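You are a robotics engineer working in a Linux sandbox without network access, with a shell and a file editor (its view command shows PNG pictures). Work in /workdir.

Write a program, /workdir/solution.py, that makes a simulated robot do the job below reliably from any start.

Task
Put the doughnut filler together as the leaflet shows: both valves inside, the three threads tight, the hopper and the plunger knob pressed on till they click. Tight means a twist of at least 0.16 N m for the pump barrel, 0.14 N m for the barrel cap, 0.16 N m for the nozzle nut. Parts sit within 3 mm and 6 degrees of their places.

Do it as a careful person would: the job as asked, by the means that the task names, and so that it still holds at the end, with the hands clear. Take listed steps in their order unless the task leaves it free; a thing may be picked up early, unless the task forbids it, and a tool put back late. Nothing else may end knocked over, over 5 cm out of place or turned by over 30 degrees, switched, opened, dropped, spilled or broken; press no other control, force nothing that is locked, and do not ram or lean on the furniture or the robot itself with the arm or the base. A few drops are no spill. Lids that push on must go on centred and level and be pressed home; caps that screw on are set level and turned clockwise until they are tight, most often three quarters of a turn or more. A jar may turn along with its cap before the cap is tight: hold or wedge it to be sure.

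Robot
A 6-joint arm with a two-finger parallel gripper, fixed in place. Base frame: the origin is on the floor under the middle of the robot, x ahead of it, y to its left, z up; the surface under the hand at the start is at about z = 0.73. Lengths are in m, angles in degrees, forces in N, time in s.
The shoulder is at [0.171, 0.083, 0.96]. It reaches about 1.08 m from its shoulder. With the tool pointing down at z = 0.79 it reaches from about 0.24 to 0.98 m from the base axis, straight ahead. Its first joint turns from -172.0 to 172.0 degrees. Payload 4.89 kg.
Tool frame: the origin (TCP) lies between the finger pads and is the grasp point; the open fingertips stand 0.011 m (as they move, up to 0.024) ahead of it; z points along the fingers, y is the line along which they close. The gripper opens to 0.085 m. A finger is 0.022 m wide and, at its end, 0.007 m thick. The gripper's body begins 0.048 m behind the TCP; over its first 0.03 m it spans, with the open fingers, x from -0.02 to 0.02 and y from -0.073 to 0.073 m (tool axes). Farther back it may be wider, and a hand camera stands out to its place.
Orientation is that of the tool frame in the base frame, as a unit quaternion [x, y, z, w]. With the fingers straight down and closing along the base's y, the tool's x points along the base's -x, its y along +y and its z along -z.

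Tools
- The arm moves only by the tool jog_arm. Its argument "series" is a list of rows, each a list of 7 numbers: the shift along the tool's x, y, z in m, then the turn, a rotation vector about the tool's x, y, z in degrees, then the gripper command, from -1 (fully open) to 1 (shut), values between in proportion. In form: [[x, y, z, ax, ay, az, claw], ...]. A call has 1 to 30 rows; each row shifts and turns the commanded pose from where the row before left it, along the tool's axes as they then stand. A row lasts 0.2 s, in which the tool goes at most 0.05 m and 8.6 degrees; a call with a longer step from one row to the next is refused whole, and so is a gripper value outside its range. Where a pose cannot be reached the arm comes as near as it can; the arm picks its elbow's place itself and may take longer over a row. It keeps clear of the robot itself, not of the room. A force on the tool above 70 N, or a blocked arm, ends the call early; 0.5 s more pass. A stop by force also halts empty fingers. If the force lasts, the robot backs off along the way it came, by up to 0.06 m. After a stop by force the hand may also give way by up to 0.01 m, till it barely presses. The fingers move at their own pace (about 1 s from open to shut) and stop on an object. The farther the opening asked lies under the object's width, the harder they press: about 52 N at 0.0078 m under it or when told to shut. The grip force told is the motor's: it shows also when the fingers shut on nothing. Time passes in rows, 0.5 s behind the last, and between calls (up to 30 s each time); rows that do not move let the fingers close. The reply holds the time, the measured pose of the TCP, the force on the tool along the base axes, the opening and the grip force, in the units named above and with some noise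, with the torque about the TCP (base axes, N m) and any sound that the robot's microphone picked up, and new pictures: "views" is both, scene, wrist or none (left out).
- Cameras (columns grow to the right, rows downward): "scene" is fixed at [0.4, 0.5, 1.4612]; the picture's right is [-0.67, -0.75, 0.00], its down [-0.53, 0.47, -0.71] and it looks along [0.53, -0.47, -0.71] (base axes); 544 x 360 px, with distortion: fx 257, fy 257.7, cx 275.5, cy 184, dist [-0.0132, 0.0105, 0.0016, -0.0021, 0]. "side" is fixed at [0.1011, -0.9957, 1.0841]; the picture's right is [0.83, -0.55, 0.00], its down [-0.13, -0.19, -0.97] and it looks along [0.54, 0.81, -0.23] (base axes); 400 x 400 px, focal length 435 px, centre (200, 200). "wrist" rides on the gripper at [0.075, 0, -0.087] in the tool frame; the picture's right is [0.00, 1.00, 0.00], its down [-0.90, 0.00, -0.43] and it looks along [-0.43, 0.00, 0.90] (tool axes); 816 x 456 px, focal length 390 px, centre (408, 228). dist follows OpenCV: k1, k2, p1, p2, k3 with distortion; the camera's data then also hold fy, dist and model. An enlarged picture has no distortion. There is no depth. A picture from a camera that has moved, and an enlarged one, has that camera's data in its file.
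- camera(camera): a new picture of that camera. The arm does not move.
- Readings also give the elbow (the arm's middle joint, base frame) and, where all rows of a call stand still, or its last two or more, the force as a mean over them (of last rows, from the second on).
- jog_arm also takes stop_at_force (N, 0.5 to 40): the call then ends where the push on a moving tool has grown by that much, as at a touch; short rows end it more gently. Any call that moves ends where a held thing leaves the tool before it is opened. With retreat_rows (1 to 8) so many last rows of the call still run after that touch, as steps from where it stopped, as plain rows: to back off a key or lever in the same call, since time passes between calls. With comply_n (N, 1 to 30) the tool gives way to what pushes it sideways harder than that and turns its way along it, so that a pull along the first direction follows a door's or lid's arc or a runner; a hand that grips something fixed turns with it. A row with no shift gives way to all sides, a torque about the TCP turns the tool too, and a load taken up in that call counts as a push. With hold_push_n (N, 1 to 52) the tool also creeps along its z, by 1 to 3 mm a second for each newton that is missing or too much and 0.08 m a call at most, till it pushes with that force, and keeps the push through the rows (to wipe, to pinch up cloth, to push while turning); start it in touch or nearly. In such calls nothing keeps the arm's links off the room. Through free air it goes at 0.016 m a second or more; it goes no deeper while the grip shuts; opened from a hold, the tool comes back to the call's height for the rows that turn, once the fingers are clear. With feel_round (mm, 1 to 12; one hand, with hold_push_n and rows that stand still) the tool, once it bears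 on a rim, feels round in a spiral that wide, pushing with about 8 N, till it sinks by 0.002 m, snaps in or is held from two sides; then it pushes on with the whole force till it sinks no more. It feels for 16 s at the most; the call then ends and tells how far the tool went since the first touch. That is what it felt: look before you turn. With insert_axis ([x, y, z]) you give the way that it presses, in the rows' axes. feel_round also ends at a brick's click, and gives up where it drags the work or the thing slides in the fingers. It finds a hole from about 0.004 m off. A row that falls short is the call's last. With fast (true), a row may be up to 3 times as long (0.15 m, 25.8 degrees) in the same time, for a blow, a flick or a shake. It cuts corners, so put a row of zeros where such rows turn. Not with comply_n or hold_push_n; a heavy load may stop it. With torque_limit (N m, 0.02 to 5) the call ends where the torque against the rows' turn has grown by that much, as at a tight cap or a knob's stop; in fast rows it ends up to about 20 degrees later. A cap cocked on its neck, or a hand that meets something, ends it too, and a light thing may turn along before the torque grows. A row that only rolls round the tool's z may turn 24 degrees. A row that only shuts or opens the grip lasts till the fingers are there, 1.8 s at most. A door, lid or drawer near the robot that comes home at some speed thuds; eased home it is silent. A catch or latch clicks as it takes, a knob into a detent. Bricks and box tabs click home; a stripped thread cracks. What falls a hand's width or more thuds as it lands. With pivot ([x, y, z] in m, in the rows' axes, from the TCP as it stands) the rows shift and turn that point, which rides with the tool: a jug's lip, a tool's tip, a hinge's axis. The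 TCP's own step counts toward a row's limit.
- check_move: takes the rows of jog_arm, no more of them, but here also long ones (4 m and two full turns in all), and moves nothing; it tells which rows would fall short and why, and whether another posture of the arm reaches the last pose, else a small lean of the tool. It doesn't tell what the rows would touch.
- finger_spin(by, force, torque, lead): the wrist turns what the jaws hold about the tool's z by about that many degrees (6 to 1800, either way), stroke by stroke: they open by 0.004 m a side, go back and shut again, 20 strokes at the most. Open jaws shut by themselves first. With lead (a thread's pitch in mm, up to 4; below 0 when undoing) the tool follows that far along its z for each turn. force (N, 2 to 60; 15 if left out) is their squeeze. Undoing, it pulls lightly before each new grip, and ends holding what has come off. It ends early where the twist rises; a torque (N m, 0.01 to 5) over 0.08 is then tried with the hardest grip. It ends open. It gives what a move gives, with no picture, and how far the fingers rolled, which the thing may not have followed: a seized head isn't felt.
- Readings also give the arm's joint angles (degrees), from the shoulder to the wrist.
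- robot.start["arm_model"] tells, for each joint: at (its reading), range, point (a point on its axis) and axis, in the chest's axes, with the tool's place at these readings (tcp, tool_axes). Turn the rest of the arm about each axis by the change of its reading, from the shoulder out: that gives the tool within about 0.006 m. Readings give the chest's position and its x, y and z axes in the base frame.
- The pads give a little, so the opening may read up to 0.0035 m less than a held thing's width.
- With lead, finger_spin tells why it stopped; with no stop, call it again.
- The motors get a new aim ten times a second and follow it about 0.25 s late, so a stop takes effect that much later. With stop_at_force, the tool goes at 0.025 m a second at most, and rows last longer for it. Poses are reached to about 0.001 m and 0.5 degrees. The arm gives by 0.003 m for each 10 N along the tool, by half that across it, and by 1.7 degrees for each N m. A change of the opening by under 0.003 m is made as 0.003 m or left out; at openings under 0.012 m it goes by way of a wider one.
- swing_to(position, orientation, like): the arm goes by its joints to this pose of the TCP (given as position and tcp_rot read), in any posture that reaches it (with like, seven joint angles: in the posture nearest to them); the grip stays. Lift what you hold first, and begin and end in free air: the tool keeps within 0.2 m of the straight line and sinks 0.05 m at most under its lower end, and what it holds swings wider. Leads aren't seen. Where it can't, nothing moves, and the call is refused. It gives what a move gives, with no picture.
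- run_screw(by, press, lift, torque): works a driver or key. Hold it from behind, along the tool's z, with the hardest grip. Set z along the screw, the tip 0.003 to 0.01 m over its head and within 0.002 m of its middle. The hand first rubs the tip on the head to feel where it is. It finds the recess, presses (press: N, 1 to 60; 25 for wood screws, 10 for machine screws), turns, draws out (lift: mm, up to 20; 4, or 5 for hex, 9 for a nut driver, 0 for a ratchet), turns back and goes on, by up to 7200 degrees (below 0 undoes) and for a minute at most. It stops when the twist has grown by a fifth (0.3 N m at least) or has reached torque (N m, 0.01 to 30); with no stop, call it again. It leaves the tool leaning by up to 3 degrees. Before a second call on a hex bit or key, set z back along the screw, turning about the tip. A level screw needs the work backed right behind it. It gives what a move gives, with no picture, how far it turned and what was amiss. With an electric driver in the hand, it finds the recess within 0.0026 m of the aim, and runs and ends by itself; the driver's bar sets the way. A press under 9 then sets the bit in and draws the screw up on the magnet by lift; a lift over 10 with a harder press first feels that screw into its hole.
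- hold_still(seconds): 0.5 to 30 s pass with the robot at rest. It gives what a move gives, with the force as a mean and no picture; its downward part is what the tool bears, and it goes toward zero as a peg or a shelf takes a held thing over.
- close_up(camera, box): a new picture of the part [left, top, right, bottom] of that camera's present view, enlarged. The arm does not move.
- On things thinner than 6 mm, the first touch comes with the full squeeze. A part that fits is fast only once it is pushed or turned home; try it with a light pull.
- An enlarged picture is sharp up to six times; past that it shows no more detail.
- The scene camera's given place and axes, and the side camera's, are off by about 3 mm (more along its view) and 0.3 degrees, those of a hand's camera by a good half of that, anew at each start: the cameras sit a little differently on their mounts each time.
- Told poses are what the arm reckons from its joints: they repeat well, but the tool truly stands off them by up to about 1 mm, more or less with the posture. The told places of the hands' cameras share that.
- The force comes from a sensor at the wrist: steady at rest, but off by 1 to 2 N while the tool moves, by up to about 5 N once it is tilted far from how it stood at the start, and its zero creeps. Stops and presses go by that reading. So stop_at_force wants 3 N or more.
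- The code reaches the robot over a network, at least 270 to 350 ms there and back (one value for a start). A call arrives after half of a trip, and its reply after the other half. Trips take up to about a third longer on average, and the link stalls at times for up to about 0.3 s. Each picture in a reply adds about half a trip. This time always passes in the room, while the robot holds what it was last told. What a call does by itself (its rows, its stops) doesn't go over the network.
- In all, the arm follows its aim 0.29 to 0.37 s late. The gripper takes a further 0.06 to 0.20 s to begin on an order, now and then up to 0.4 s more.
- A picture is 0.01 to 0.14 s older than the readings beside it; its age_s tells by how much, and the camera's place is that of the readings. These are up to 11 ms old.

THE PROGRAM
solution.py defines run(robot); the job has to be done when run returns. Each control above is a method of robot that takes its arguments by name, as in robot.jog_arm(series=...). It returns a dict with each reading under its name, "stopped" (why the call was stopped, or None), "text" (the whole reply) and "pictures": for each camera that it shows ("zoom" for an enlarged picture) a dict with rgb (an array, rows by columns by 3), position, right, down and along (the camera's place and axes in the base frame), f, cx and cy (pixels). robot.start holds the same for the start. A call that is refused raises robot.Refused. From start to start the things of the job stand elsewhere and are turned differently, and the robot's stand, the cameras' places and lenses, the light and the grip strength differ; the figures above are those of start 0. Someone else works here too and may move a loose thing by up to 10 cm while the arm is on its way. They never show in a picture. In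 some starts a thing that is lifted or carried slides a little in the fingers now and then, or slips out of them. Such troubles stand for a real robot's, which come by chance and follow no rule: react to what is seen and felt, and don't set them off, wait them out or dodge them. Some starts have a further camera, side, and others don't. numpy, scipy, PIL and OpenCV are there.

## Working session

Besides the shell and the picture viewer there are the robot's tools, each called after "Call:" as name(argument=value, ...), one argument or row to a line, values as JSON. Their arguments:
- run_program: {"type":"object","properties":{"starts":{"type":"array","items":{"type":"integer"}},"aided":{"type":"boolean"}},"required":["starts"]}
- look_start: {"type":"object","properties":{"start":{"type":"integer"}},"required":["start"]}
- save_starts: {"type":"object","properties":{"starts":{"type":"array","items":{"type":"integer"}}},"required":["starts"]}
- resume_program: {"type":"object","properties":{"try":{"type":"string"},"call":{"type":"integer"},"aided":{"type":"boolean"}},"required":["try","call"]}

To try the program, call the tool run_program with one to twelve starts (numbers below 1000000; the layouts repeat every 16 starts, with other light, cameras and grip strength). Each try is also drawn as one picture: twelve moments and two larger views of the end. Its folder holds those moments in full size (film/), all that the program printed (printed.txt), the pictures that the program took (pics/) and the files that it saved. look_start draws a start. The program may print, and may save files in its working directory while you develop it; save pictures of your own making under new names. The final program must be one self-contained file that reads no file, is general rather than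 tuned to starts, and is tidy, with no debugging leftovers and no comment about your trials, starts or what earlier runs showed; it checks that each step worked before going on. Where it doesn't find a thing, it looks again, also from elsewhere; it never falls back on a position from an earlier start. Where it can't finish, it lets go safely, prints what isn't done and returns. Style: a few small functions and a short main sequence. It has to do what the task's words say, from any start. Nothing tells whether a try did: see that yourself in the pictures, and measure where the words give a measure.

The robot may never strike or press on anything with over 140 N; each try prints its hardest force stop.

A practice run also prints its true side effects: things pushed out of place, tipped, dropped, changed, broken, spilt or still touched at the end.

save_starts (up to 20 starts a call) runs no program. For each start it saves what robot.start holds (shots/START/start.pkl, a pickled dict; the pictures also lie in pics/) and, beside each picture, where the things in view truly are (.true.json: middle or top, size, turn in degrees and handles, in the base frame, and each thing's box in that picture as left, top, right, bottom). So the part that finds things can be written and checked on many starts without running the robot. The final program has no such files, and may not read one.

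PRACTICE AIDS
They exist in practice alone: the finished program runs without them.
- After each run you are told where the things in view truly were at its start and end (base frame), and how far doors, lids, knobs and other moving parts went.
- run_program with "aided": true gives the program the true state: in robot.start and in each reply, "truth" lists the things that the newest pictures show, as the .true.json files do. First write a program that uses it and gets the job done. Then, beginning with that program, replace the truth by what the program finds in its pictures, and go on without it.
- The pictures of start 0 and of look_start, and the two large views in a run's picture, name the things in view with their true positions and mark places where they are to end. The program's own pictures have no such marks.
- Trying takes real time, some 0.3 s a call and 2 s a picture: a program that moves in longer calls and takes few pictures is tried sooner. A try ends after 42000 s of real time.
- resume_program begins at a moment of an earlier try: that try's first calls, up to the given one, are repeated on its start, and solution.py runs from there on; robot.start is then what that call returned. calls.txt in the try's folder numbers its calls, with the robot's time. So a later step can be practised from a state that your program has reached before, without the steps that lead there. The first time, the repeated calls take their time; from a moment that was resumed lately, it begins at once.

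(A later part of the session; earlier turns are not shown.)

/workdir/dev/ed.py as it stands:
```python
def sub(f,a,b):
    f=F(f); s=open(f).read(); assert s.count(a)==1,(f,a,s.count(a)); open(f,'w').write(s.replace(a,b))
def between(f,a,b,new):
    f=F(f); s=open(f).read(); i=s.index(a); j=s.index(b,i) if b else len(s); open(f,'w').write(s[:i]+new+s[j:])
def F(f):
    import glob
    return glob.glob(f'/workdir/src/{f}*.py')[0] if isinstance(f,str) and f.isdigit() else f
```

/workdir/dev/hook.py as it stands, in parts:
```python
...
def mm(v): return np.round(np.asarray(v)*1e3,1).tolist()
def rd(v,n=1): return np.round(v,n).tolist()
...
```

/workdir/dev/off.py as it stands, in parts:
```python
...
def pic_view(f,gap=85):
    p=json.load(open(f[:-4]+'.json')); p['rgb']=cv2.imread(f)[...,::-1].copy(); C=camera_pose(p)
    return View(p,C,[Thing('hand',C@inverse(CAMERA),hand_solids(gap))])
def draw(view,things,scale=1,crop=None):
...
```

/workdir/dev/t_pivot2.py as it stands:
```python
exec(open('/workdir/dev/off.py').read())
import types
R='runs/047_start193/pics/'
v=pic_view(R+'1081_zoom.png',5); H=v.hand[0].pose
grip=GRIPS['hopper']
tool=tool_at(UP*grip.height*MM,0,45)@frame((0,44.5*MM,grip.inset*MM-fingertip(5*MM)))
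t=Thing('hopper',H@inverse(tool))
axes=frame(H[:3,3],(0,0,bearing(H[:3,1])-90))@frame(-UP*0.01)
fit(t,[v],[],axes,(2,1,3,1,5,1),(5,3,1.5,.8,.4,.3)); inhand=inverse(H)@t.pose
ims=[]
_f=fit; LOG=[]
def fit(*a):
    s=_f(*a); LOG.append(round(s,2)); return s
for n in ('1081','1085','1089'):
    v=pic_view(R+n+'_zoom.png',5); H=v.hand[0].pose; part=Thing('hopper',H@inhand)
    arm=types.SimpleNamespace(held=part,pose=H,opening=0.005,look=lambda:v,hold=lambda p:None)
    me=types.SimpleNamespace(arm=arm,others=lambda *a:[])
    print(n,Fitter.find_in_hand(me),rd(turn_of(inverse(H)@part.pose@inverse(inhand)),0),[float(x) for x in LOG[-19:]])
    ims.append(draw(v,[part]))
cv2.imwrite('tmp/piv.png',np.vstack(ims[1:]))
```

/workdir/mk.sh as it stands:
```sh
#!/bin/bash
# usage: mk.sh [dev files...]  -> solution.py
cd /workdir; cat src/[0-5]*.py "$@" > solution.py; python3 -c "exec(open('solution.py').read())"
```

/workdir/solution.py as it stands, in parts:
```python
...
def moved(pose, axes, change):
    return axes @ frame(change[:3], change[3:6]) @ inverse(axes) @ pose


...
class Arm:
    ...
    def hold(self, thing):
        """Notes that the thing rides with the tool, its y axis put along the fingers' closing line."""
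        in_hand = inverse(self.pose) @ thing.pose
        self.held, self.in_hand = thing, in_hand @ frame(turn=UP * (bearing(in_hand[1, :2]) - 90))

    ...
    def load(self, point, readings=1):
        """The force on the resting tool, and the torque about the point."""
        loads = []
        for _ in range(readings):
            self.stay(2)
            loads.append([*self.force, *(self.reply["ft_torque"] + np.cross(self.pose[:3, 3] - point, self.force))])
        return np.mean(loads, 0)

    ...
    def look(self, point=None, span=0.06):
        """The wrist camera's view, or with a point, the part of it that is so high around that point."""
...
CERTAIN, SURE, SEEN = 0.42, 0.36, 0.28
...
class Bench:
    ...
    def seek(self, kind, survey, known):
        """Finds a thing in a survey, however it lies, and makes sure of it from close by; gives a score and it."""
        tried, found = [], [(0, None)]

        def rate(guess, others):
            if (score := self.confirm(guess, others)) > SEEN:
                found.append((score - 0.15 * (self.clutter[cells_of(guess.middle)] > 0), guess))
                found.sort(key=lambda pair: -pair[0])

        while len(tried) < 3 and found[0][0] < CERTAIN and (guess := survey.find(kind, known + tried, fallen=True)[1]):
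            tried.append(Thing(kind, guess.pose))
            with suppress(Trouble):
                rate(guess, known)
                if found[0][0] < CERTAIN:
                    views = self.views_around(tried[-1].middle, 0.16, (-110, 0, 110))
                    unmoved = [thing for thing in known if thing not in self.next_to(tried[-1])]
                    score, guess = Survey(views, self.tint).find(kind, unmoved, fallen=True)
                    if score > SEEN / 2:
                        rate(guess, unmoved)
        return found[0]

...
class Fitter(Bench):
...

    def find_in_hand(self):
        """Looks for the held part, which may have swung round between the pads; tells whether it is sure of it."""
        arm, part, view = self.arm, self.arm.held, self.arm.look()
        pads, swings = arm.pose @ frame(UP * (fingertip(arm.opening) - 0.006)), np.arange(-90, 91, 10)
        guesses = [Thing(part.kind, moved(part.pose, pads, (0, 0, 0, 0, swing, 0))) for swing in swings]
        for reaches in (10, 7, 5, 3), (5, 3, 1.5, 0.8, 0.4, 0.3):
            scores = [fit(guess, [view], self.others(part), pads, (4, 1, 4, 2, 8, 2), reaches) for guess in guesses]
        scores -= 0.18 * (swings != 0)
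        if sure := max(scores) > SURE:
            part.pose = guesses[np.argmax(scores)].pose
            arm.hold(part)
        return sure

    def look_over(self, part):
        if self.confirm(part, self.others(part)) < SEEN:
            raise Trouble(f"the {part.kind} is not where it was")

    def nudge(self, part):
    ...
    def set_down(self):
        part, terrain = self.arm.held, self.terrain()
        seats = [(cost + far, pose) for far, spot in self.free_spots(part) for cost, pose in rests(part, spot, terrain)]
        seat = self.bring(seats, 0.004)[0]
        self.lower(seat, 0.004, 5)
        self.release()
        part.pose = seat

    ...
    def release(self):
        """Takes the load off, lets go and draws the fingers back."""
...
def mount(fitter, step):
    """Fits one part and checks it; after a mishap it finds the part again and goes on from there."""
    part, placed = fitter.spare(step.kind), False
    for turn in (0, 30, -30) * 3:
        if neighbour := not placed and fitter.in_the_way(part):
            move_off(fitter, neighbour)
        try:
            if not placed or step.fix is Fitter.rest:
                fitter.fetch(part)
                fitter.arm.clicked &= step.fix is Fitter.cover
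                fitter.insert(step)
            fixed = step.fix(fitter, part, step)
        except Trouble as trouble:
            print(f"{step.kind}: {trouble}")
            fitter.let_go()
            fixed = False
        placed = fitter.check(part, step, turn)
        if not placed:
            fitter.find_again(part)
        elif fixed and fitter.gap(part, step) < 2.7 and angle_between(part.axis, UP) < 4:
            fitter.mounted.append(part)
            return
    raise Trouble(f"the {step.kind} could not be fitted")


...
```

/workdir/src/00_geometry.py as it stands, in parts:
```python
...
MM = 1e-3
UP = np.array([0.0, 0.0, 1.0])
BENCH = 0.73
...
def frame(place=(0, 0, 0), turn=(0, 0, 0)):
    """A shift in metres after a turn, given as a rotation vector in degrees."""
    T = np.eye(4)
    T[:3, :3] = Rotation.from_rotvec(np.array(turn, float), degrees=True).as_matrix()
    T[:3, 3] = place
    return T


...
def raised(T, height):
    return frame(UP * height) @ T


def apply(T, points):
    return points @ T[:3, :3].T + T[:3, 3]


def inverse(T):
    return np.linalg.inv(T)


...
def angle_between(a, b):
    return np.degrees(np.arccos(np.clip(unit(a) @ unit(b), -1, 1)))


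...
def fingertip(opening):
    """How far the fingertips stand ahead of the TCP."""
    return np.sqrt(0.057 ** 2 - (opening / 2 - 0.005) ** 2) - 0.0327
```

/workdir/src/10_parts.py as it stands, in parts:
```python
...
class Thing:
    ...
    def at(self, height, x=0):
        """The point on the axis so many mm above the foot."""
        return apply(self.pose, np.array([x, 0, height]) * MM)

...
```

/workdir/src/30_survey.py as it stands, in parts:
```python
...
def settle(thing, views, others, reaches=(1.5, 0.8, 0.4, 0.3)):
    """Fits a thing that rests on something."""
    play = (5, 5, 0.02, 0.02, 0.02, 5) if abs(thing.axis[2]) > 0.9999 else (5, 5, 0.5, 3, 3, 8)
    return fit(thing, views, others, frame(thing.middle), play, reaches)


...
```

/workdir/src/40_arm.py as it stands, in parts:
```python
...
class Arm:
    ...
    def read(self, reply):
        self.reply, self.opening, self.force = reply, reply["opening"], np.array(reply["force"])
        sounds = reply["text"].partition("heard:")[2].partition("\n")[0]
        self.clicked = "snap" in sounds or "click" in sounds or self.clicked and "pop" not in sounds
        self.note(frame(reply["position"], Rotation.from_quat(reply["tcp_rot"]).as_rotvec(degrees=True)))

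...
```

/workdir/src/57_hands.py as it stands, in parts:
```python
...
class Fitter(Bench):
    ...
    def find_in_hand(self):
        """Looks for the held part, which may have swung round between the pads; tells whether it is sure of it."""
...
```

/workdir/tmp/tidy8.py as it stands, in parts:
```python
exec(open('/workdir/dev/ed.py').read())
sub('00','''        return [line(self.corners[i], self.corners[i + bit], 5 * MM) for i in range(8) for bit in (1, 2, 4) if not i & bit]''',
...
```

View /workdir/tmp/m.png

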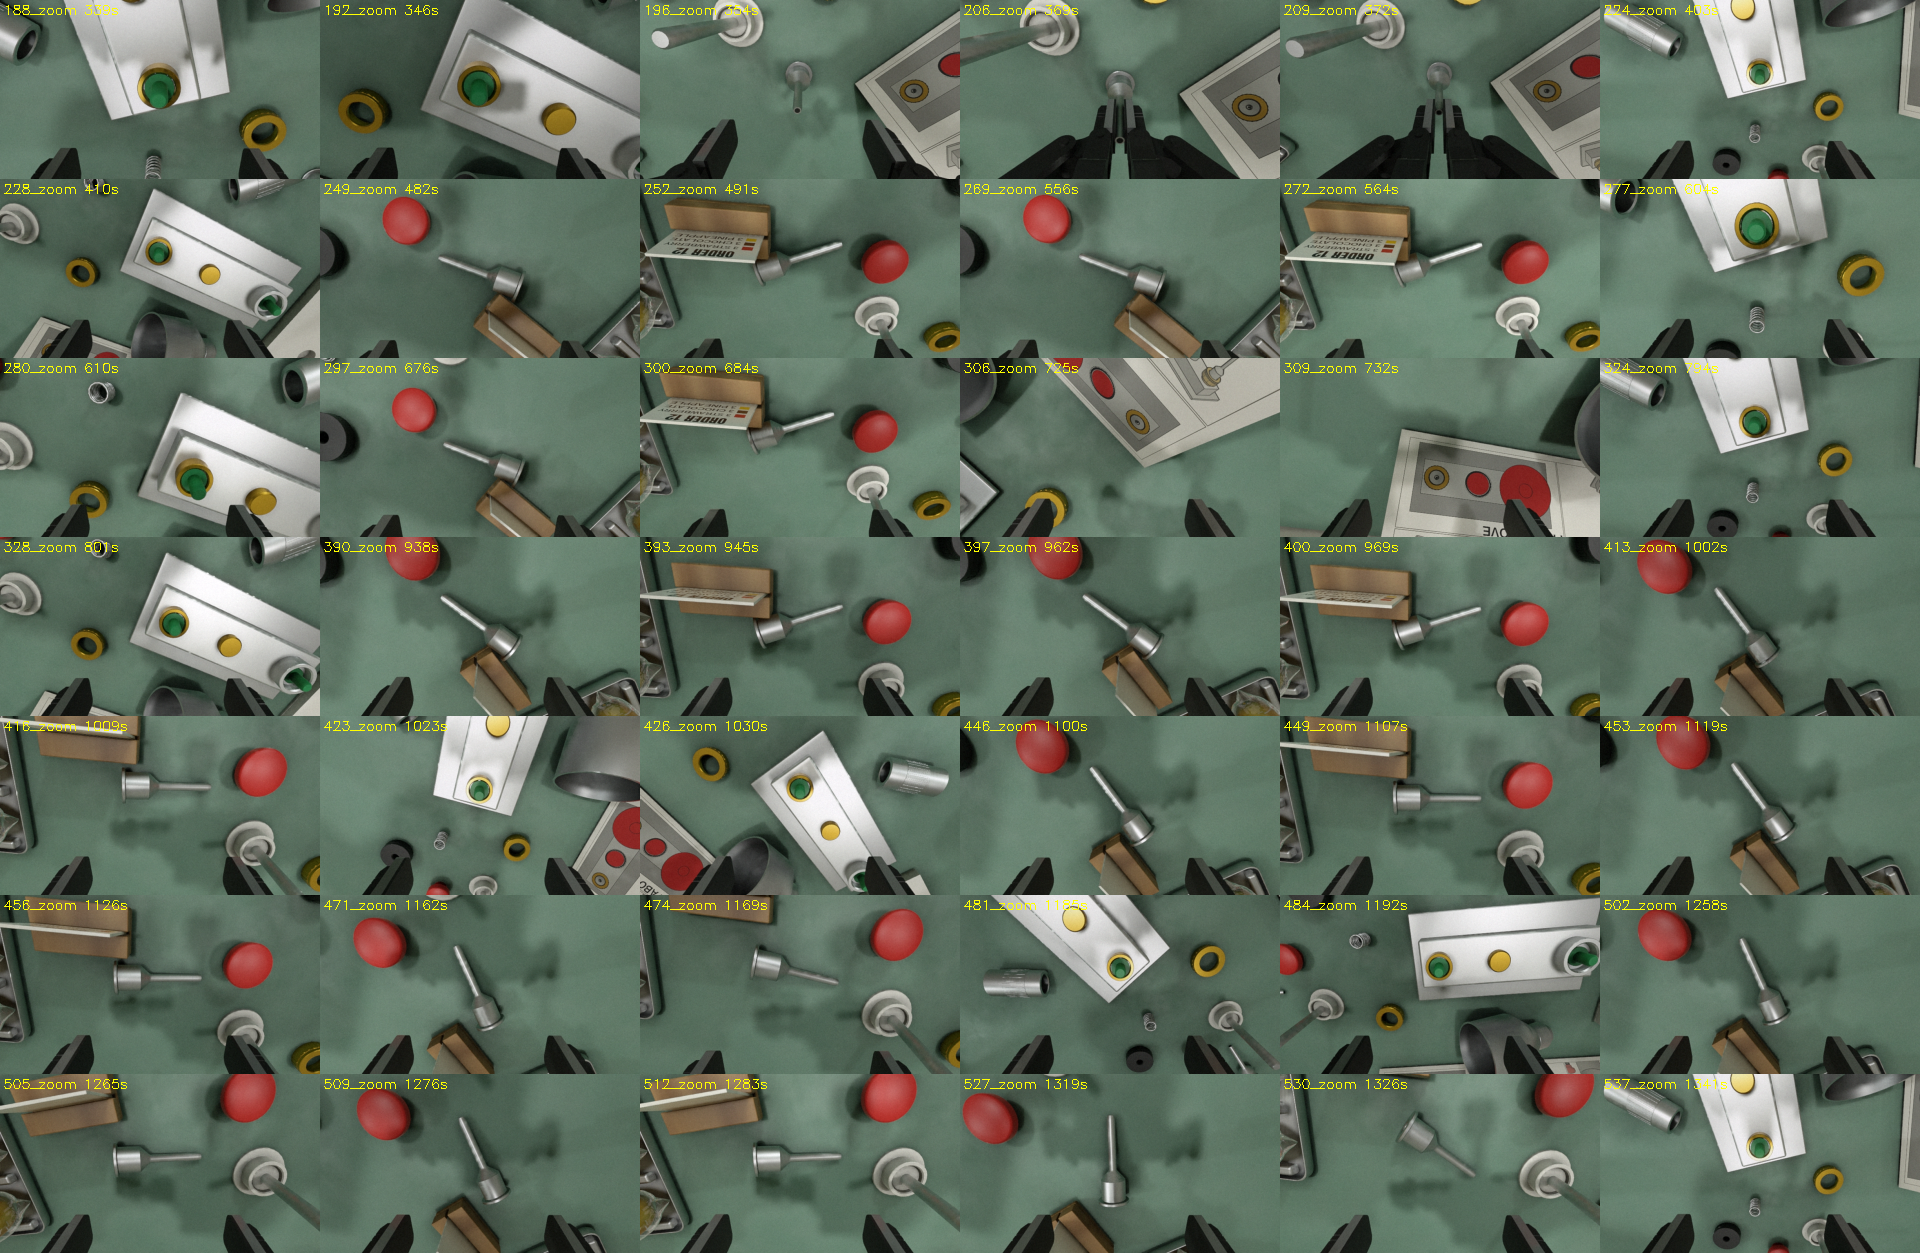

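View /workdir/tmp/m2.png

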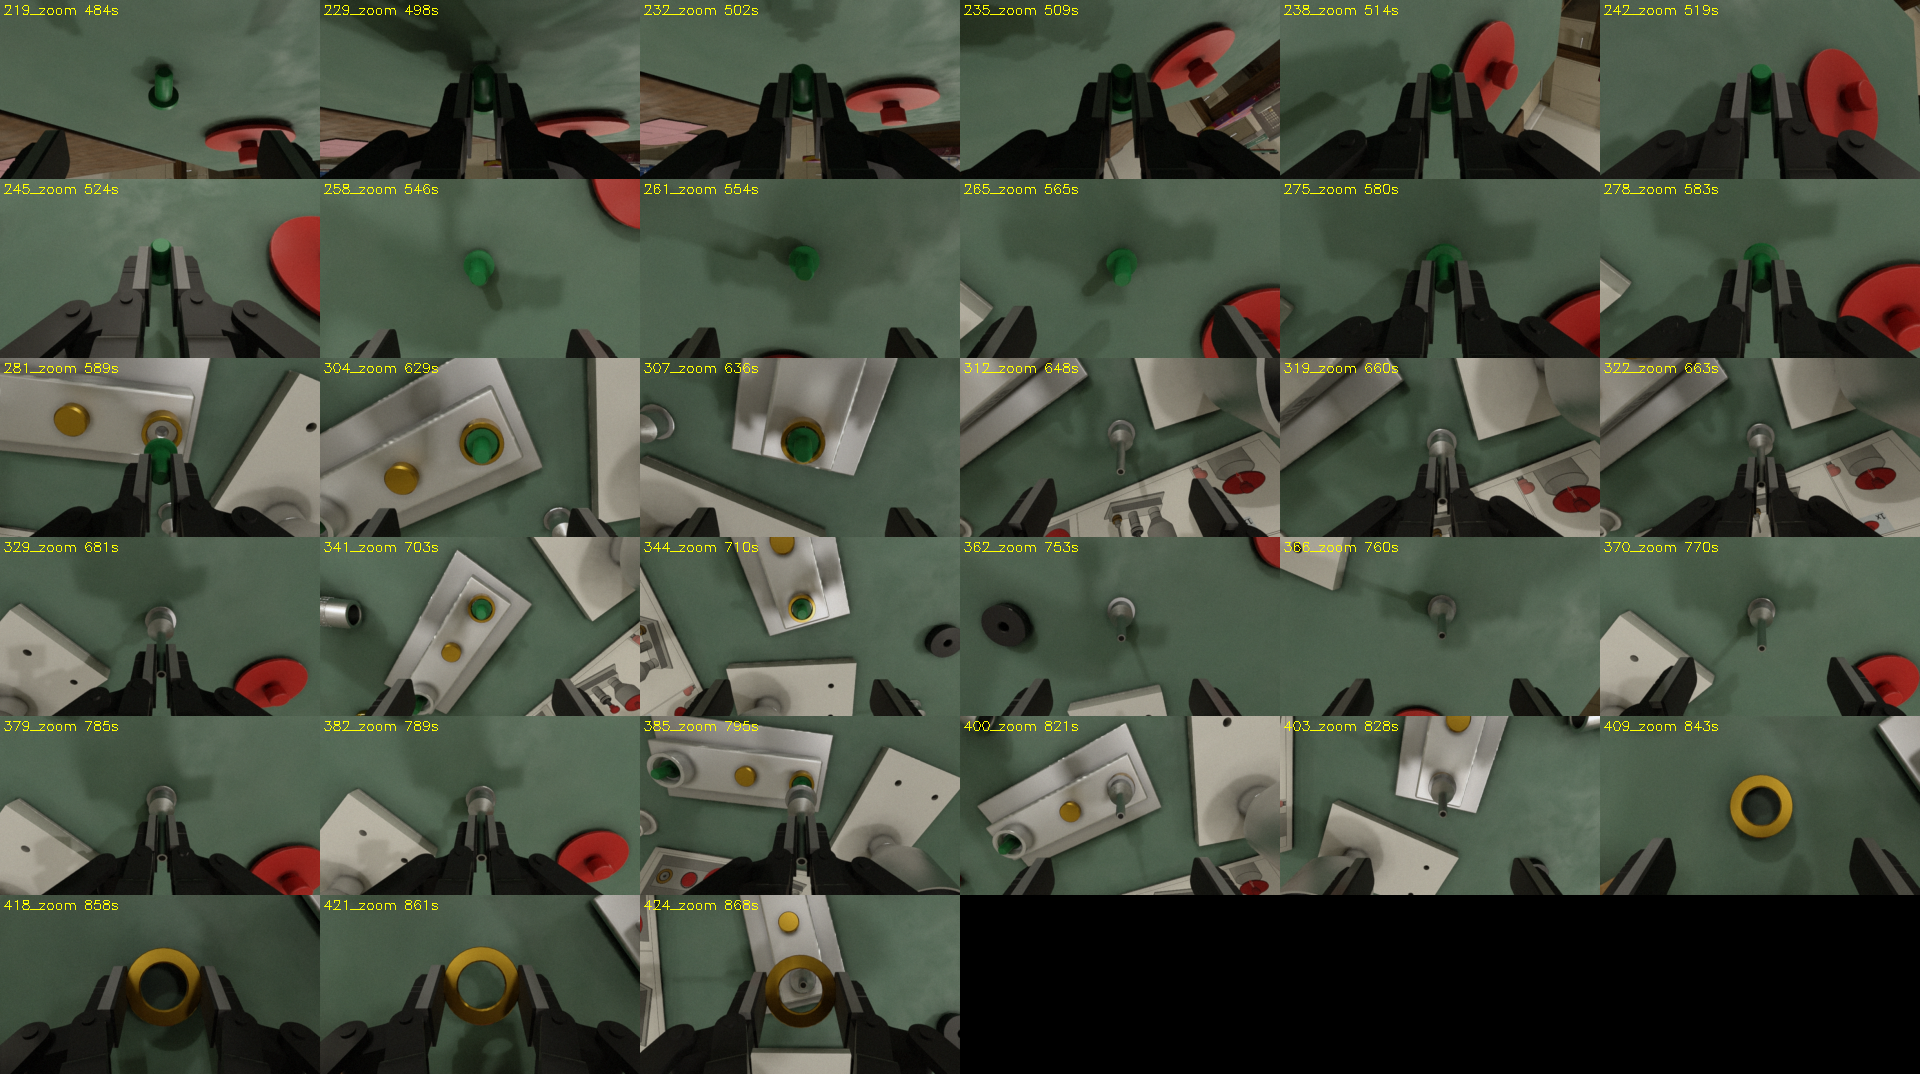

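```bash
cd /workdir; ls runs/050_start213/pics | grep png | sort -n | awk -F_ '$1>=206 && $1<=226' | tr '\n' ' '; awk '$2>368 && $2<404' runs/050_start213/calls.txt | tr '\n' ';'; echo
cat > dev/t_pivot3.py <<'E'
exec(open('/workdir/dev/off.py').read())
import types
R='runs/050_start213/pics/'
v=pic_view(R+'206_zoom.png',8); H=v.hand[0].pose; print('lean',angle_between(-UP,H[:3,2]))
tip=apply(H,UP*(fingertip(0.0076)-0.007)); t=Thing('nozzle',frame((*tip[:2],BENCH)))
print(settle(t,[v],[],(4,2.5,1.5,.8,.4,.3))); inhand=inverse(H)@t.pose; ims=[draw(v,[t])]
_f=fit; LOG=[]
def fit(*a):
    s=_f(*a); LOG.append(float(round(s,2))); return s
f=[f for f in glob.glob(R+'21?_wrist.png')][0]
v=pic_view(f,8); H=v.hand[0].pose; part=Thing('nozzle',H@inhand); p0=part.at(0)
arm=types.SimpleNamespace(held=part,pose=H,opening=0.0076,look=lambda:v,hold=lambda p:None)
me=types.SimpleNamespace(arm=arm,others=lambda *a:[])
t0=time.time(); print(Fitter.find_in_hand(me),mm(part.at(0)-p0),rd(angle_between(UP,part.axis)),LOG[len(LOG)//2:],time.time()-t0)
ims.append(draw(v,[part]))
for d in (0,5,10,15,20,25,30):
    g=Thing('nozzle',raised(H@inhand,-d*MM)); pads=H@frame(UP*(fingertip(0.0076)-0.006))
    s=_f(g,[v],[],pads,(4,1,4,2,8,2),(5,3,1.5,.8,.4,.3)); print(d,round(s,2),mm(g.at(0)-p0),rd(angle_between(UP,g.axis)))
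cv2.imwrite('tmp/piv.png',np.hstack(ims))
E
python3 dev/t_pivot3.py
```

```text
206_zoom.png 209_zoom.png 212_wrist.png 214_wrist.png 217_wrist.png 224_zoom.png 171 368.8 s jog_arm;172 369.1 s close_up;173 370.9 s jog_arm;174 372.0 s jog_arm;175 372.3 s close_up;176 374.9 s jog_arm;177 376.0 s jog_arm;178 376.3 s camera;179 380.6 s jog_arm;180 381.0 s camera;181 385.0 s jog_arm;182 385.3 s camera;183 392.0 s jog_arm;184 393.9 s jog_arm;185 395.7 s jog_arm;186 398.2 s jog_arm;187 401.8 s jog_arm;188 403.0 s jog_arm;189 403.3 s close_up;
lean 0.11532682935733281
0.5412022102057984
False [0.0, 0.0, 0.0] 0.0 [0.34, 0.34, 0.27, 0.38, 0.4, 0.4, 0.3, 0.45, 0.22, 0.24, 0.31, 0.3, 0.3, 0.29, 0.28, 0.26, 0.21, 0.2, 0.19] 1.9505302906036377
0 0.2 [1.0, -1.2, -0.8] 2.3
5 0.24 [-0.1, 0.6, -9.2] 3.6
10 0.25 [-0.6, 1.1, -13.5] 4.0
15 0.41 [-0.2, 0.5, -28.5] 5.4
20 0.49 [0.4, 0.0, -30.6] 2.9
25 0.54 [0.7, -0.2, -30.3] 1.1
30 0.54 [0.8, -0.3, -30.6] 1.0
```

View /workdir/tmp/piv.png

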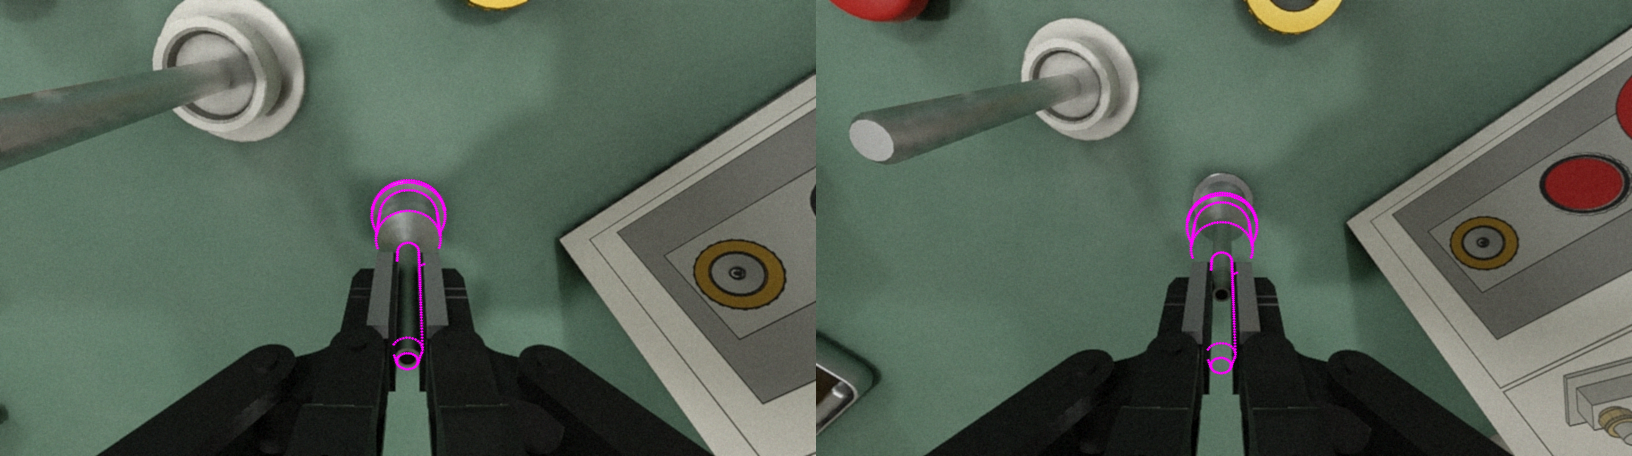

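```bash
cd /workdir; cp solution.py tmp/final2_16of16.py; cat > tmp/e1.py <<'E'
exec(open('/workdir/dev/ed.py').read())
between('57','    def find_in_hand(self):','    def look_over(self, part):','''    def find_in_hand(self):
        """Looks for the held part, which may have slid or swung between the pads; tells whether it is sure of it."""
        arm, part, view = self.arm, self.arm.held, self.arm.look()
        pads, others = arm.pose @ frame(UP * (fingertip(arm.opening) - 0.006)), self.others(part)
        slid = [Thing(part.kind, raised(part.pose, -drop * MM)) for drop in range(0, 31, 10)]
        swung = [Thing(part.kind, moved(part.pose, pads, (0, 0, 0, 0, swing, 0))) for swing in range(-90, 91, 10)]
        scores, play = {}, (4, 1, 4, 2, 8, 2)
        for guess in slid + swung:
            fit(guess, [view], others, pads, play, (10, 7, 5, 3))
            scores[guess] = fit(guess, [view], others, pads, play, (5, 3, 1.5, 0.8, 0.4, 0.3)) - 0.18 * (guess in swung)
        best = max(scores, key=scores.get)
        if sure := scores[best] > SURE:
            part.pose = best.pose
            arm.hold(part)
        return sure

''')
sub('57','''                with suppress(Trouble):
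                    return self.set_down()
''','''                standing = arm.held.upright and arm.held.at(0)[2] < BENCH + 2 * MM
                with suppress(Trouble):
                    return self.release() if standing else self.set_down()
''')
sub('59','(0, 30, -30) * 3','(0, 30, -30) * 4')
E
python3 tmp/e1.py; sed -i 's#LOG\[len(LOG)//2:\]#LOG[1::2]#' dev/t_pivot3.py; python3 dev/t_pivot3.py | head -3
ls runs/047_start193
mkdir -p tmp/p193; python3 - <<'E'
import cv2,json
m=cv2.imread('tmp/m193.png'); W,H=816,456
cv2.imwrite('tmp/p193/1081_zoom.png',m[:H,W:]); cv2.imwrite('tmp/p193/1085_zoom.png',m[H:,:W])
json.dump({"position": [0.4447, 0.0056, 0.9757], "right": [0.6505, 0.759, 0.0287], "down": [0.2317, -0.2342, 0.9442], "along": [0.7233, -0.6076, -0.3281], "f": 389.8, "cx": 408.0, "cy": 228.0},open('tmp/p193/1085_zoom.json','w'))
json.dump({"position": [0.6086, 0.2067, 0.929], "right": [-0.9426, -0.334, -0.0038], "down": [-0.3141, 0.8904, -0.3296], "along": [0.1135, -0.3094, -0.9441], "f": 389.8, "cx": 408.0, "cy": 228.0},open('tmp/p193/1081_zoom.json','w'))
# only the pose relative to the hand matters for this check
cv2.imwrite('tmp/p193/1089_zoom.png',m[H:,W:]); json.dump(json.load(open('tmp/p193/1085_zoom.json')),open('tmp/p193/1089_zoom.json','w'))
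E
sed -i "s#runs/047_start193/pics/#tmp/p193/#; s#LOG\[-19:\]#LOG[-45::2]#" dev/t_pivot2.py; python3 dev/t_pivot2.py
cat > dev/t_pivot4.py <<'E'
exec(open('/workdir/dev/off.py').read())
import types
_f=fit; LOG=[]
for R,g,pat in (('runs/050_start215/pics/','319','32?_wrist.png'),('runs/050_start213/pics/','206','21?_wrist.png')):
    fit=_f
    v=pic_view(R+g+'_zoom.png',8); H=v.hand[0].pose
    tip=apply(H,UP*(fingertip(0.0076)-0.007)); t=Thing('nozzle',frame((*tip[:2],BENCH)))
    settle(t,[v],[],(4,2.5,1.5,.8,.4,.3)); inhand=inverse(H)@t.pose
    def fit(*a):
        s=_f(*a); LOG.append(float(round(s,2))); return s
    for f in [R+g+'_zoom.png']+sorted(glob.glob(R+pat)):
        v=pic_view(f,8); H=v.hand[0].pose; part=Thing('nozzle',H@inhand); p0=part.at(0)
        arm=types.SimpleNamespace(held=part,pose=H,opening=0.0076,look=lambda:v,hold=lambda p:None)
        print(f[-24:],Fitter.find_in_hand(types.SimpleNamespace(arm=arm,others=lambda *a:[])),mm(part.at(0)-p0),'foot',mm(part.at(0)[2]-BENCH),rd(angle_between(UP,part.axis)),LOG[-45::2][:4],max(LOG[-45::2][4:]))
E
python3 dev/t_pivot4.py
```

```text
lean 0.11532682935733281
0.5412022102057984
True [0.8, -0.3, -30.5] 1.1 [0.24, 0.49, 0.53, 0.54, 0.34, 0.34, 0.27, 0.38, 0.4, 0.4, 0.3, 0.45, 0.22, 0.24, 0.31, 0.3, 0.3, 0.29, 0.28, 0.26, 0.21, 0.2, 0.19] 2.1758241653442383
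calls.txt
film.png
printed.txt
solution.py
1081 True [0.0, 0.0, -0.0] [0.72, 0.72, 0.72, 0.24, 0.14, 0.12, 0.11, 0.11, 0.13, 0.17, 0.23, 0.72, 0.72, 0.72, 0.72, 0.72, 0.72, 0.72, 0.32, 0.33, 0.31, 0.3, 0.3]
1085 False [-0.0, -0.0, 0.0] [0.28, 0.3, 0.24, 0.27, 0.34, 0.35, 0.35, 0.33, 0.28, 0.26, 0.28, 0.28, 0.26, 0.28, 0.25, 0.29, 0.31, 0.32, 0.35, 0.36, 0.29, 0.38, 0.38]
1089 True [-0.0, -73.0, -1.0] [0.23, 0.21, 0.23, 0.23, 0.4, 0.7, 0.69, 0.29, 0.27, 0.24, 0.27, 0.22, 0.21, 0.23, 0.21, 0.29, 0.3, 0.32, 0.31, 0.36, 0.28, 0.3, 0.38]
art215/pics/319_zoom.png True [-1.1, 0.8, 3.8] foot 3.8 1.8 [0.58, 0.57, 0.39, 0.32] 0.63
rt215/pics/325_wrist.png True [-1.5, 1.0, -11.1] foot 18.8 0.3 [0.53, 0.53, 0.58, 0.58] 0.53
art213/pics/206_zoom.png True [0.2, -0.2, -0.1] foot -0.1 1.1 [0.58, 0.58, 0.33, 0.25] 0.58
rt213/pics/212_wrist.png True [0.8, -0.2, -30.4] foot 0.3 1.1 [0.2, 0.49, 0.53, 0.53] 0.48
rt213/pics/214_wrist.png True [0.8, -0.3, -30.5] foot 0.2 1.1 [0.22, 0.49, 0.56, 0.56] 0.43
rt213/pics/217_wrist.png True [0.8, -0.3, -30.5] foot 0.1 1.1 [0.24, 0.49, 0.53, 0.54] 0.45
```

```bash
cd /workdir; rm -rf tmp/src_ctx10b; cp -r src tmp/src_ctx10b; ./mk.sh; wc -l solution.py; awk 'length>120{print FILENAME": "FNR": "length}' solution.py; python3 -c "import solution; print('ok')"; diff tmp/final2_16of16.py solution.py
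```

```text
1521 solution.py
ok
1170c1170
<         """Looks for the held part, which may have swung round between the pads; tells whether it is sure of it."""
---
>         """Looks for the held part, which may have slid or swung between the pads; tells whether it is sure of it."""
1172,1178c1172,1181
<         pads, swings = arm.pose @ frame(UP * (fingertip(arm.opening) - 0.006)), np.arange(-90, 91, 10)
<         guesses = [Thing(part.kind, moved(part.pose, pads, (0, 0, 0, 0, swing, 0))) for swing in swings]
<         for reaches in (10, 7, 5, 3), (5, 3, 1.5, 0.8, 0.4, 0.3):
<             scores = [fit(guess, [view], self.others(part), pads, (4, 1, 4, 2, 8, 2), reaches) for guess in guesses]
<         scores -= 0.18 * (swings != 0)
<         if sure := max(scores) > SURE:
<             part.pose = guesses[np.argmax(scores)].pose
---
>         pads, others = arm.pose @ frame(UP * (fingertip(arm.opening) - 0.006)), self.others(part)
>         slid = [Thing(part.kind, raised(part.pose, -drop * MM)) for drop in range(0, 31, 10)]
>         swung = [Thing(part.kind, moved(part.pose, pads, (0, 0, 0, 0, swing, 0))) for swing in range(-90, 91, 10)]
>         scores, play = {}, (4, 1, 4, 2, 8, 2)
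>         for guess in slid + swung:
>             fit(guess, [view], others, pads, play, (10, 7, 5, 3))
>             scores[guess] = fit(guess, [view], others, pads, play, (5, 3, 1.5, 0.8, 0.4, 0.3)) - 0.18 * (guess in swung)
>         best = max(scores, key=scores.get)
>         if sure := scores[best] > SURE:
>             part.pose = best.pose
1292a1296
>                 standing = arm.held.upright and arm.held.at(0)[2] < BENCH + 2 * MM
1294c1298
<                     return self.set_down()
---
>                     return self.release() if standing else self.set_down()
1485c1489
<     for turn in (0, 30, -30) * 3:
---
>     for turn in (0, 30, -30) * 4:
```

Call:
run_program(
  starts=[217,218,219,220,221,222,223,224],
)

```text
start 217: the program ran to its end; ended at 2023 s after 1056 calls; force stops 0; side effects: none; picture: runs/051_start217/film.png
truly, at the start (base frame, m): filler base middle [0.425, -0.16, 0.76], turned 178.0 degrees; valve middle [0.462, -0.27, 0.748], turned 150.0 degrees; valve middle [0.713, -0.184, 0.748], turned -26.0 degrees; piston middle [0.664, -0.512, 0.791], turned -99.0 degrees; return spring middle [0.64, -0.601, 0.745], turned -167.0 degrees; filling nozzle middle [0.629, -0.249, 0.772], turned 32.0 degrees; hopper lid middle [0.607, 0.23, 0.747], turned -71.0 degrees; pump barrel middle [0.425, -0.473, 0.749], turned -156.0 degrees; barrel cap middle [0.418, -0.339, 0.738], turned -29.0 degrees; plunger knob middle [0.549, -0.289, 0.744], turned 129.0 degrees; nozzle nut middle [0.389, -0.557, 0.738], turned -173.0 degrees; hopper middle [0.614, 0.076, 0.775], turned -147.0 degrees; draining board middle [0.643, -0.013, 0.739], turned -90.0 degrees; mini chocolate doughnut middle [0.588, 0.535, 0.744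], turned -90.0 degrees
truly, at the end (base frame, m): filler base middle [0.424, -0.16, 0.76], turned 178.0 degrees; valve middle [0.341, -0.158, 0.789], turned 30.0 degrees; valve middle [0.501, -0.163, 0.789], turned -36.0 degrees; piston middle [0.412, -0.159, 0.837], turned -89.0 degrees; return spring middle [0.412, -0.159, 0.866], turned -147.0 degrees; filling nozzle middle [0.341, -0.157, 0.827], turned -58.0 degrees; hopper lid middle [0.5, -0.162, 0.921], turned -121.0 degrees; pump barrel middle [0.412, -0.16, 0.808], turned -130.0 degrees; barrel cap middle [0.412, -0.16, 0.843], turned 67.0 degrees; plunger knob middle [0.412, -0.159, 0.898], turned 129.0 degrees; nozzle nut middle [0.34, -0.158, 0.784], turned -65.0 degrees; hopper middle [0.5, -0.163, 0.846], turned 50.0 degrees; draining board middle [0.643, -0.013, 0.739], turned -90.0 degrees; leaflet middle [0.853, -0.315, 0.863], turned -93.0 degrees

start 218: the program ran to its end; ended at 2182 s after 1224 calls; force stops 0; side effects: none; picture: runs/051_start218/film.png
truly, at the start (base frame, m): filler base middle [0.571, -0.237, 0.76], turned -90.0 degrees; valve middle [0.463, 0.021, 0.748], turned 104.0 degrees; valve middle [0.669, -0.062, 0.748], turned -112.0 degrees; piston middle [0.704, -0.376, 0.791], turned -113.0 degrees; return spring middle [0.568, -0.489, 0.745], turned -139.0 degrees; filling nozzle middle [0.402, -0.233, 0.772], turned 16.0 degrees; hopper lid middle [0.348, 0.143, 0.747], turned -99.0 degrees; pump barrel middle [0.691, -0.228, 0.749], turned 143.0 degrees; barrel cap middle [0.779, -0.555, 0.738], turned 105.0 degrees; plunger knob middle [0.465, -0.346, 0.744], turned 178.0 degrees; nozzle nut middle [0.66, -0.464, 0.738], turned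 -10.0 degrees; hopper middle [0.437, -0.071, 0.77], turned -12.0 degrees; order ticket middle [0.548, -0.618, 0.769], turned -90.0 degrees; piston holder middle [0.704, -0.376, 0.741], turned -113.0 degrees; ticket holder middle [0.548, -0.618, 0.742], turned -90.0 degrees
truly, at the end (base frame, m): filler base middle [0.571, -0.237, 0.76], turned -89.0 degrees; valve middle [0.571, -0.161, 0.789], turned 4.0 degrees; valve middle [0.572, -0.321, 0.789], turned -133.0 degrees; piston middle [0.571, -0.249, 0.837], turned -119.0 degrees; return spring middle [0.571, -0.248, 0.866], turned -127.0 degrees; filling nozzle middle [0.572, -0.321, 0.827], turned 29.0 degrees; hopper lid middle [0.57, -0.16, 0.921], turned -24.0 degrees; pump barrel middle [0.571, -0.249, 0.808], turned -162.0 degrees; barrel cap middle [0.571, -0.249, 0.843], turned 180.0 degrees; plunger knob middle [0.571, -0.249, 0.898], turned -162.0 degrees; nozzle nut middle [0.572, -0.321, 0.784], turned 129.0 degrees; hopper middle [0.57, -0.161, 0.846], turned 49.0 degrees; draining board middle [0.598, 0.04, 0.739], turned -90.0 degrees; leaflet middle [0.861, -0.233, 0.863], turned -88.0 degrees; piston holder middle [0.704, -0.376, 0.741], turned -113.0 degrees

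start 219: the program ran to its end; ended at 1933 s after 1067 calls; force stops 0; side effects: none; picture: runs/051_start219/film.png
truly, at the start (base frame, m): filler base middle [0.579, -0.289, 0.76], turned -86.0 degrees; valve middle [0.734, -0.158, 0.748], turned 115.0 degrees; valve middle [0.461, -0.241, 0.748], turned -66.0 degrees; piston middle [0.753, -0.522, 0.791], turned -52.0 degrees; return spring middle [0.74, -0.317, 0.745], turned -140.0 degrees; filling nozzle middle [0.707, -0.372, 0.772], turned 92.0 degrees; hopper lid middle [0.645, 0.126, 0.747], turned 120.0 degrees; pump barrel middle [0.55, -0.506, 0.749], turned -171.0 degrees; barrel cap middle [0.395, -0.276, 0.738], turned -4.0 degrees; plunger knob middle [0.359, -0.441, 0.744], turned -131.0 degrees; nozzle nut middle [0.335, -0.539, 0.738], turned 167.0 degrees; hopper middle [0.406, -0.11, 0.77], turned 160.0 degrees; draining board middle [0.598, -0.06, 0.739], turned -90.0 degrees
truly, at the end (base frame, m): filler base middle [0.58, -0.289, 0.76], turned -86.0 degrees; valve middle [0.586, -0.373, 0.789], turned 84.0 degrees; valve middle [0.575, -0.213, 0.789], turned -55.0 degrees; piston middle [0.58, -0.3, 0.837], turned -43.0 degrees; return spring middle [0.58, -0.3, 0.866], turned -160.0 degrees; filling nozzle middle [0.586, -0.372, 0.827], turned 75.0 degrees; hopper lid middle [0.574, -0.213, 0.921], turned 81.0 degrees; pump barrel middle [0.581, -0.301, 0.808], turned -146.0 degrees; barrel cap middle [0.581, -0.301, 0.843], turned 85.0 degrees; plunger knob middle [0.58, -0.3, 0.898], turned -102.0 degrees; nozzle nut middle [0.586, -0.372, 0.784], turned -100.0 degrees; hopper middle [0.574, -0.213, 0.846], turned 61.0 degrees; draining board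 middle [0.598, -0.06, 0.739], turned -90.0 degrees; leaflet middle [0.874, -0.244, 0.863], turned -89.0 degrees

start 220: the program ran to its end; ended at 2539 s after 1319 calls; force stops 0; side effects: none; picture: runs/051_start220/film.png
truly, at the start (base frame, m): filler base middle [0.634, -0.118, 0.76], turned -88.0 degrees; valve middle [0.464, -0.062, 0.748], turned -4.0 degrees; valve middle [0.574, -0.276, 0.748], turned 36.0 degrees; piston middle [0.719, -0.398, 0.791], turned -88.0 degrees; return spring middle [0.656, -0.324, 0.745], turned -37.0 degrees; filling nozzle middle [0.526, -0.172, 0.772], turned 151.0 degrees; hopper lid middle [0.557, 0.259, 0.747], turned -52.0 degrees; pump barrel middle [0.897, -0.421, 0.749], turned -166.0 degrees; barrel cap middle [0.532, -0.48, 0.738], turned 144.0 degrees; plunger knob middle [0.475, -0.263, 0.744], turned 180.0 degrees; nozzle nut middle [0.366, -0.367, 0.738], turned 109.0 degrees; hopper middle [0.731, 0.217, 0.77], turned 124.0 degrees; draining board middle [0.648, 0.09, 0.739], turned -90.0 degrees
truly, at the end (base frame, m): filler base middle [0.634, -0.119, 0.76], turned -88.0 degrees; valve middle [0.633, -0.043, 0.789], turned 6.0 degrees; valve middle [0.637, -0.203, 0.789], turned 47.0 degrees; piston middle [0.635, -0.131, 0.837], turned -77.0 degrees; return spring middle [0.636, -0.13, 0.866], turned -27.0 degrees; filling nozzle middle [0.637, -0.203, 0.827], turned 162.0 degrees; hopper lid middle [0.632, -0.043, 0.921], turned -82.0 degrees; pump barrel middle [0.635, -0.131, 0.808], turned 40.0 degrees; barrel cap middle [0.635, -0.131, 0.843], turned -104.0 degrees; plunger knob middle [0.635, -0.131, 0.898], turned -160.0 degrees; nozzle nut middle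 [0.637, -0.203, 0.784], turned -93.0 degrees; hopper middle [0.632, -0.043, 0.846], turned 58.0 degrees; draining board middle [0.648, 0.09, 0.739], turned -90.0 degrees; leaflet middle [0.888, -0.127, 0.863], turned -86.0 degrees
nut: stopped in row 10: the held thing left the tool; the commanded pose is now the measured one
cap: the cap is not where it was
hopper: the hopper has shifted in the fingers

start 221: the program ran to its end; ended at 2720 s after 1341 calls; force stops 0; side effects: none; picture: runs/051_start221/film.png
truly, at the start (base frame, m): filler base middle [0.578, -0.185, 0.76], turned -90.0 degrees; valve middle [0.411, -0.045, 0.748], turned -146.0 degrees; valve middle [0.512, 0.156, 0.748], turned 124.0 degrees; piston middle [0.677, -0.389, 0.791], turned -88.0 degrees; return spring middle [0.56, -0.51, 0.745], turned -19.0 degrees; filling nozzle middle [0.614, -0.512, 0.772], turned 63.0 degrees; hopper lid middle [0.576, 0.251, 0.747], turned 162.0 degrees; pump barrel middle [0.69, -0.229, 0.749], turned -78.0 degrees; barrel cap middle [0.702, -0.14, 0.738], turned 4.0 degrees; plunger knob middle [0.435, -0.443, 0.744], turned -65.0 degrees; nozzle nut middle [0.606, -0.366, 0.738], turned -88.0 degrees; hopper middle [0.389, -0.203, 0.77], turned 78.0 degrees
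truly, at the end (base frame, m): filler base middle [0.578, -0.185, 0.76], turned -90.0 degrees; valve middle [0.579, -0.109, 0.789], turned 114.0 degrees; valve middle [0.578, -0.269, 0.789], turned 84.0 degrees; piston middle [0.578, -0.197, 0.837], turned -81.0 degrees; return spring middle [0.579, -0.197, 0.866], turned 13.0 degrees; filling nozzle middle [0.578, -0.268, 0.827], turned 73.0 degrees; hopper lid middle [0.578, -0.109, 0.921], turned 122.0 degrees; pump barrel middle [0.578, -0.197, 0.808], turned 134.0 degrees; barrel cap middle [0.578, -0.197, 0.843], turned 61.0 degrees; plunger knob middle [0.578, -0.197, 0.898], turned -32.0 degrees; nozzle nut middle [0.578, -0.269, 0.784], turned 102.0 degrees; hopper middle [0.578, -0.109, 0.846], turned -38.0 degrees; draining board middle [0.598, 0.04, 0.739], turned -90.0 degrees; leaflet middle [0.859, -0.249, 0.863], turned -86.0 degrees; piston holder middle [0.677, -0.389, 0.741], turned -88.0 degrees
barrel: stopped in row 8: the held thing left the tool; the commanded pose is now the measured one
knob: stopped in row 8: the held thing left the tool; the commanded pose is now the measured one

start 222: the program ran to its end; ended at 2261 s after 1157 calls; force stops 0; side effects: none; picture: runs/051_start222/film.png
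truly, at the start (base frame, m): filler base middle [0.626, -0.16, 0.76], turned 88.0 degrees; valve middle [0.743, -0.071, 0.748], turned -66.0 degrees; valve middle [0.769, -0.161, 0.748], turned -14.0 degrees; piston middle [0.715, -0.507, 0.791], turned -87.0 degrees; return spring middle [0.632, -0.338, 0.745], turned 17.0 degrees; filling nozzle middle [0.761, -0.343, 0.772], turned 162.0 degrees; hopper lid middle [0.806, 0.259, 0.747], turned 179.0 degrees; pump barrel middle [0.552, -0.332, 0.749], turned -43.0 degrees; barrel cap middle [0.655, -0.422, 0.738], turned 105.0 degrees; plunger knob middle [0.736, -0.272, 0.744], turned 58.0 degrees; nozzle nut middle [0.459, -0.206, 0.738], turned -111.0 degrees; hopper middle [0.72, 0.071, 0.802], turned -114.0 degrees; draining board middle [0.674, 0.079, 0.739], turned -114.0 degrees; leaflet middle [0.967, -0.185, 0.863], turned -90.0 degrees
truly, at the end (base frame, m): filler base middle [0.626, -0.16, 0.76], turned 88.0 degrees; valve middle [0.629, -0.076, 0.789], turned -65.0 degrees; valve middle [0.623, -0.236, 0.789], turned -34.0 degrees; piston middle [0.626, -0.147, 0.837], turned -67.0 degrees; return spring middle [0.625, -0.148, 0.866], turned 26.0 degrees; filling nozzle middle [0.629, -0.076, 0.827], turned -178.0 degrees; hopper lid middle [0.623, -0.235, 0.921], turned 130.0 degrees; pump barrel middle [0.626, -0.148, 0.808], turned -138.0 degrees; barrel cap middle [0.626, -0.148, 0.843], turned -162.0 degrees; plunger knob middle [0.626, -0.147, 0.898], turned 57.0 degrees; nozzle nut middle [0.629, -0.076, 0.784], turned -33.0 degrees; hopper middle [0.623, -0.236, 0.846], turned -149.0 degrees; leaflet middle [0.967, -0.185, 0.863], turned -90.0 degrees; piston holder middle [0.715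, -0.507, 0.741], turned -87.0 degrees; draining board middle [0.674, 0.076, 0.739], turned -115.0 degrees
knob: the knob is not where it was

start 223: the program ran to its end; ended at 2118 s after 1130 calls; force stops 0; side effects: none; picture: runs/051_start223/film.png
truly, at the start (base frame, m): filler base middle [0.555, 0.22, 0.76], turned -152.0 degrees; valve middle [0.496, 0.492, 0.752], turned -94.0 degrees; valve middle [0.72, 0.303, 0.748], turned -46.0 degrees; piston middle [0.86, 0.214, 0.791], turned -31.0 degrees; return spring middle [0.956, 0.236, 0.745], turned 23.0 degrees; filling nozzle middle [0.918, 0.053, 0.772], turned -86.0 degrees; hopper lid middle [0.348, 0.602, 0.747], turned 43.0 degrees; pump barrel middle [0.979, 0.185, 0.749], turned -127.0 degrees; barrel cap middle [0.746, 0.169, 0.738], turned 130.0 degrees; plunger knob middle [0.782, 0.107, 0.744], turned 8.0 degrees; nozzle nut middle [0.711, 0.0, 0.738], turned 153.0 degrees; hopper middle [0.611, 0.488, 0.775], turned 15.0 degrees
truly, at the end (base frame, m): filler base middle [0.556, 0.22, 0.76], turned -152.0 degrees; valve middle [0.482, 0.181, 0.789], turned -120.0 degrees; valve middle [0.623, 0.256, 0.789], turned -46.0 degrees; piston middle [0.544, 0.215, 0.837], turned -31.0 degrees; return spring middle [0.544, 0.214, 0.866], turned -36.0 degrees; filling nozzle middle [0.481, 0.181, 0.827], turned -66.0 degrees; hopper lid middle [0.622, 0.256, 0.921], turned 3.0 degrees; pump barrel middle [0.545, 0.215, 0.808], turned -54.0 degrees; barrel cap middle [0.545, 0.215, 0.843], turned -117.0 degrees; plunger knob middle [0.544, 0.215, 0.898], turned 18.0 degrees; nozzle nut middle [0.481, 0.181, 0.784], turned -135.0 degrees; hopper middle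 [0.623, 0.256, 0.846], turned 99.0 degrees; leaflet middle [0.814, 0.482, 0.863], turned -45.0 degrees; draining board middle [0.48, 0.452, 0.739], turned -35.0 degrees; piston holder middle [0.86, 0.214, 0.741], turned -31.0 degrees

start 224: the program ran to its end; ended at 2349 s after 1148 calls; force stops 0; side effects: none; picture: runs/051_start224/film.png
truly, at the start (base frame, m): filler base middle [0.576, -0.226, 0.76], turned -24.0 degrees; valve middle [0.779, 0.03, 0.748], turned 116.0 degrees; valve middle [0.687, -0.08, 0.748], turned 26.0 degrees; piston middle [0.734, -0.401, 0.791], turned -105.0 degrees; return spring middle [0.634, -0.546, 0.745], turned -73.0 degrees; filling nozzle middle [0.531, -0.548, 0.772], turned -78.0 degrees; hopper lid middle [0.434, 0.149, 0.747], turned -16.0 degrees; pump barrel middle [0.371, -0.397, 0.749], turned -177.0 degrees; barrel cap middle [0.768, -0.271, 0.738], turned 102.0 degrees; plunger knob middle [0.532, -0.378, 0.744], turned 149.0 degrees; nozzle nut middle [0.812, -0.461, 0.738], turned -2.0 degrees; hopper middle [0.666, 0.129, 0.776], turned 142.0 degrees; draining board middle [0.648, 0.04, 0.739], turned -90.0 degrees
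truly, at the end (base frame, m): filler base middle [0.575, -0.226, 0.76], turned -24.0 degrees; valve middle [0.506, -0.195, 0.789], turned 7.0 degrees; piston middle [0.586, -0.231, 0.837], turned -105.0 degrees; return spring middle [0.586, -0.23, 0.866], turned -13.0 degrees; filling nozzle middle [0.651, -0.26, 0.827], turned -57.0 degrees; hopper lid middle [0.506, -0.194, 0.921], turned -56.0 degrees; pump barrel middle [0.586, -0.231, 0.808], turned -157.0 degrees; barrel cap middle [0.586, -0.231, 0.843], turned 162.0 degrees; plunger knob middle [0.586, -0.231, 0.898], turned 159.0 degrees; nozzle nut middle [0.652, -0.26, 0.784], turned 167.0 degrees; hopper middle [0.506, -0.194, 0.846], turned 27.0 degrees; draining board middle [0.648, 0.04, 0.739], turned -90.0 degrees; piston holder middle [0.734, -0.401, 0.741], turned -105.0 degrees; leaflet middle [0.917, -0.168, 0.863], turned -91.0 degrees
```

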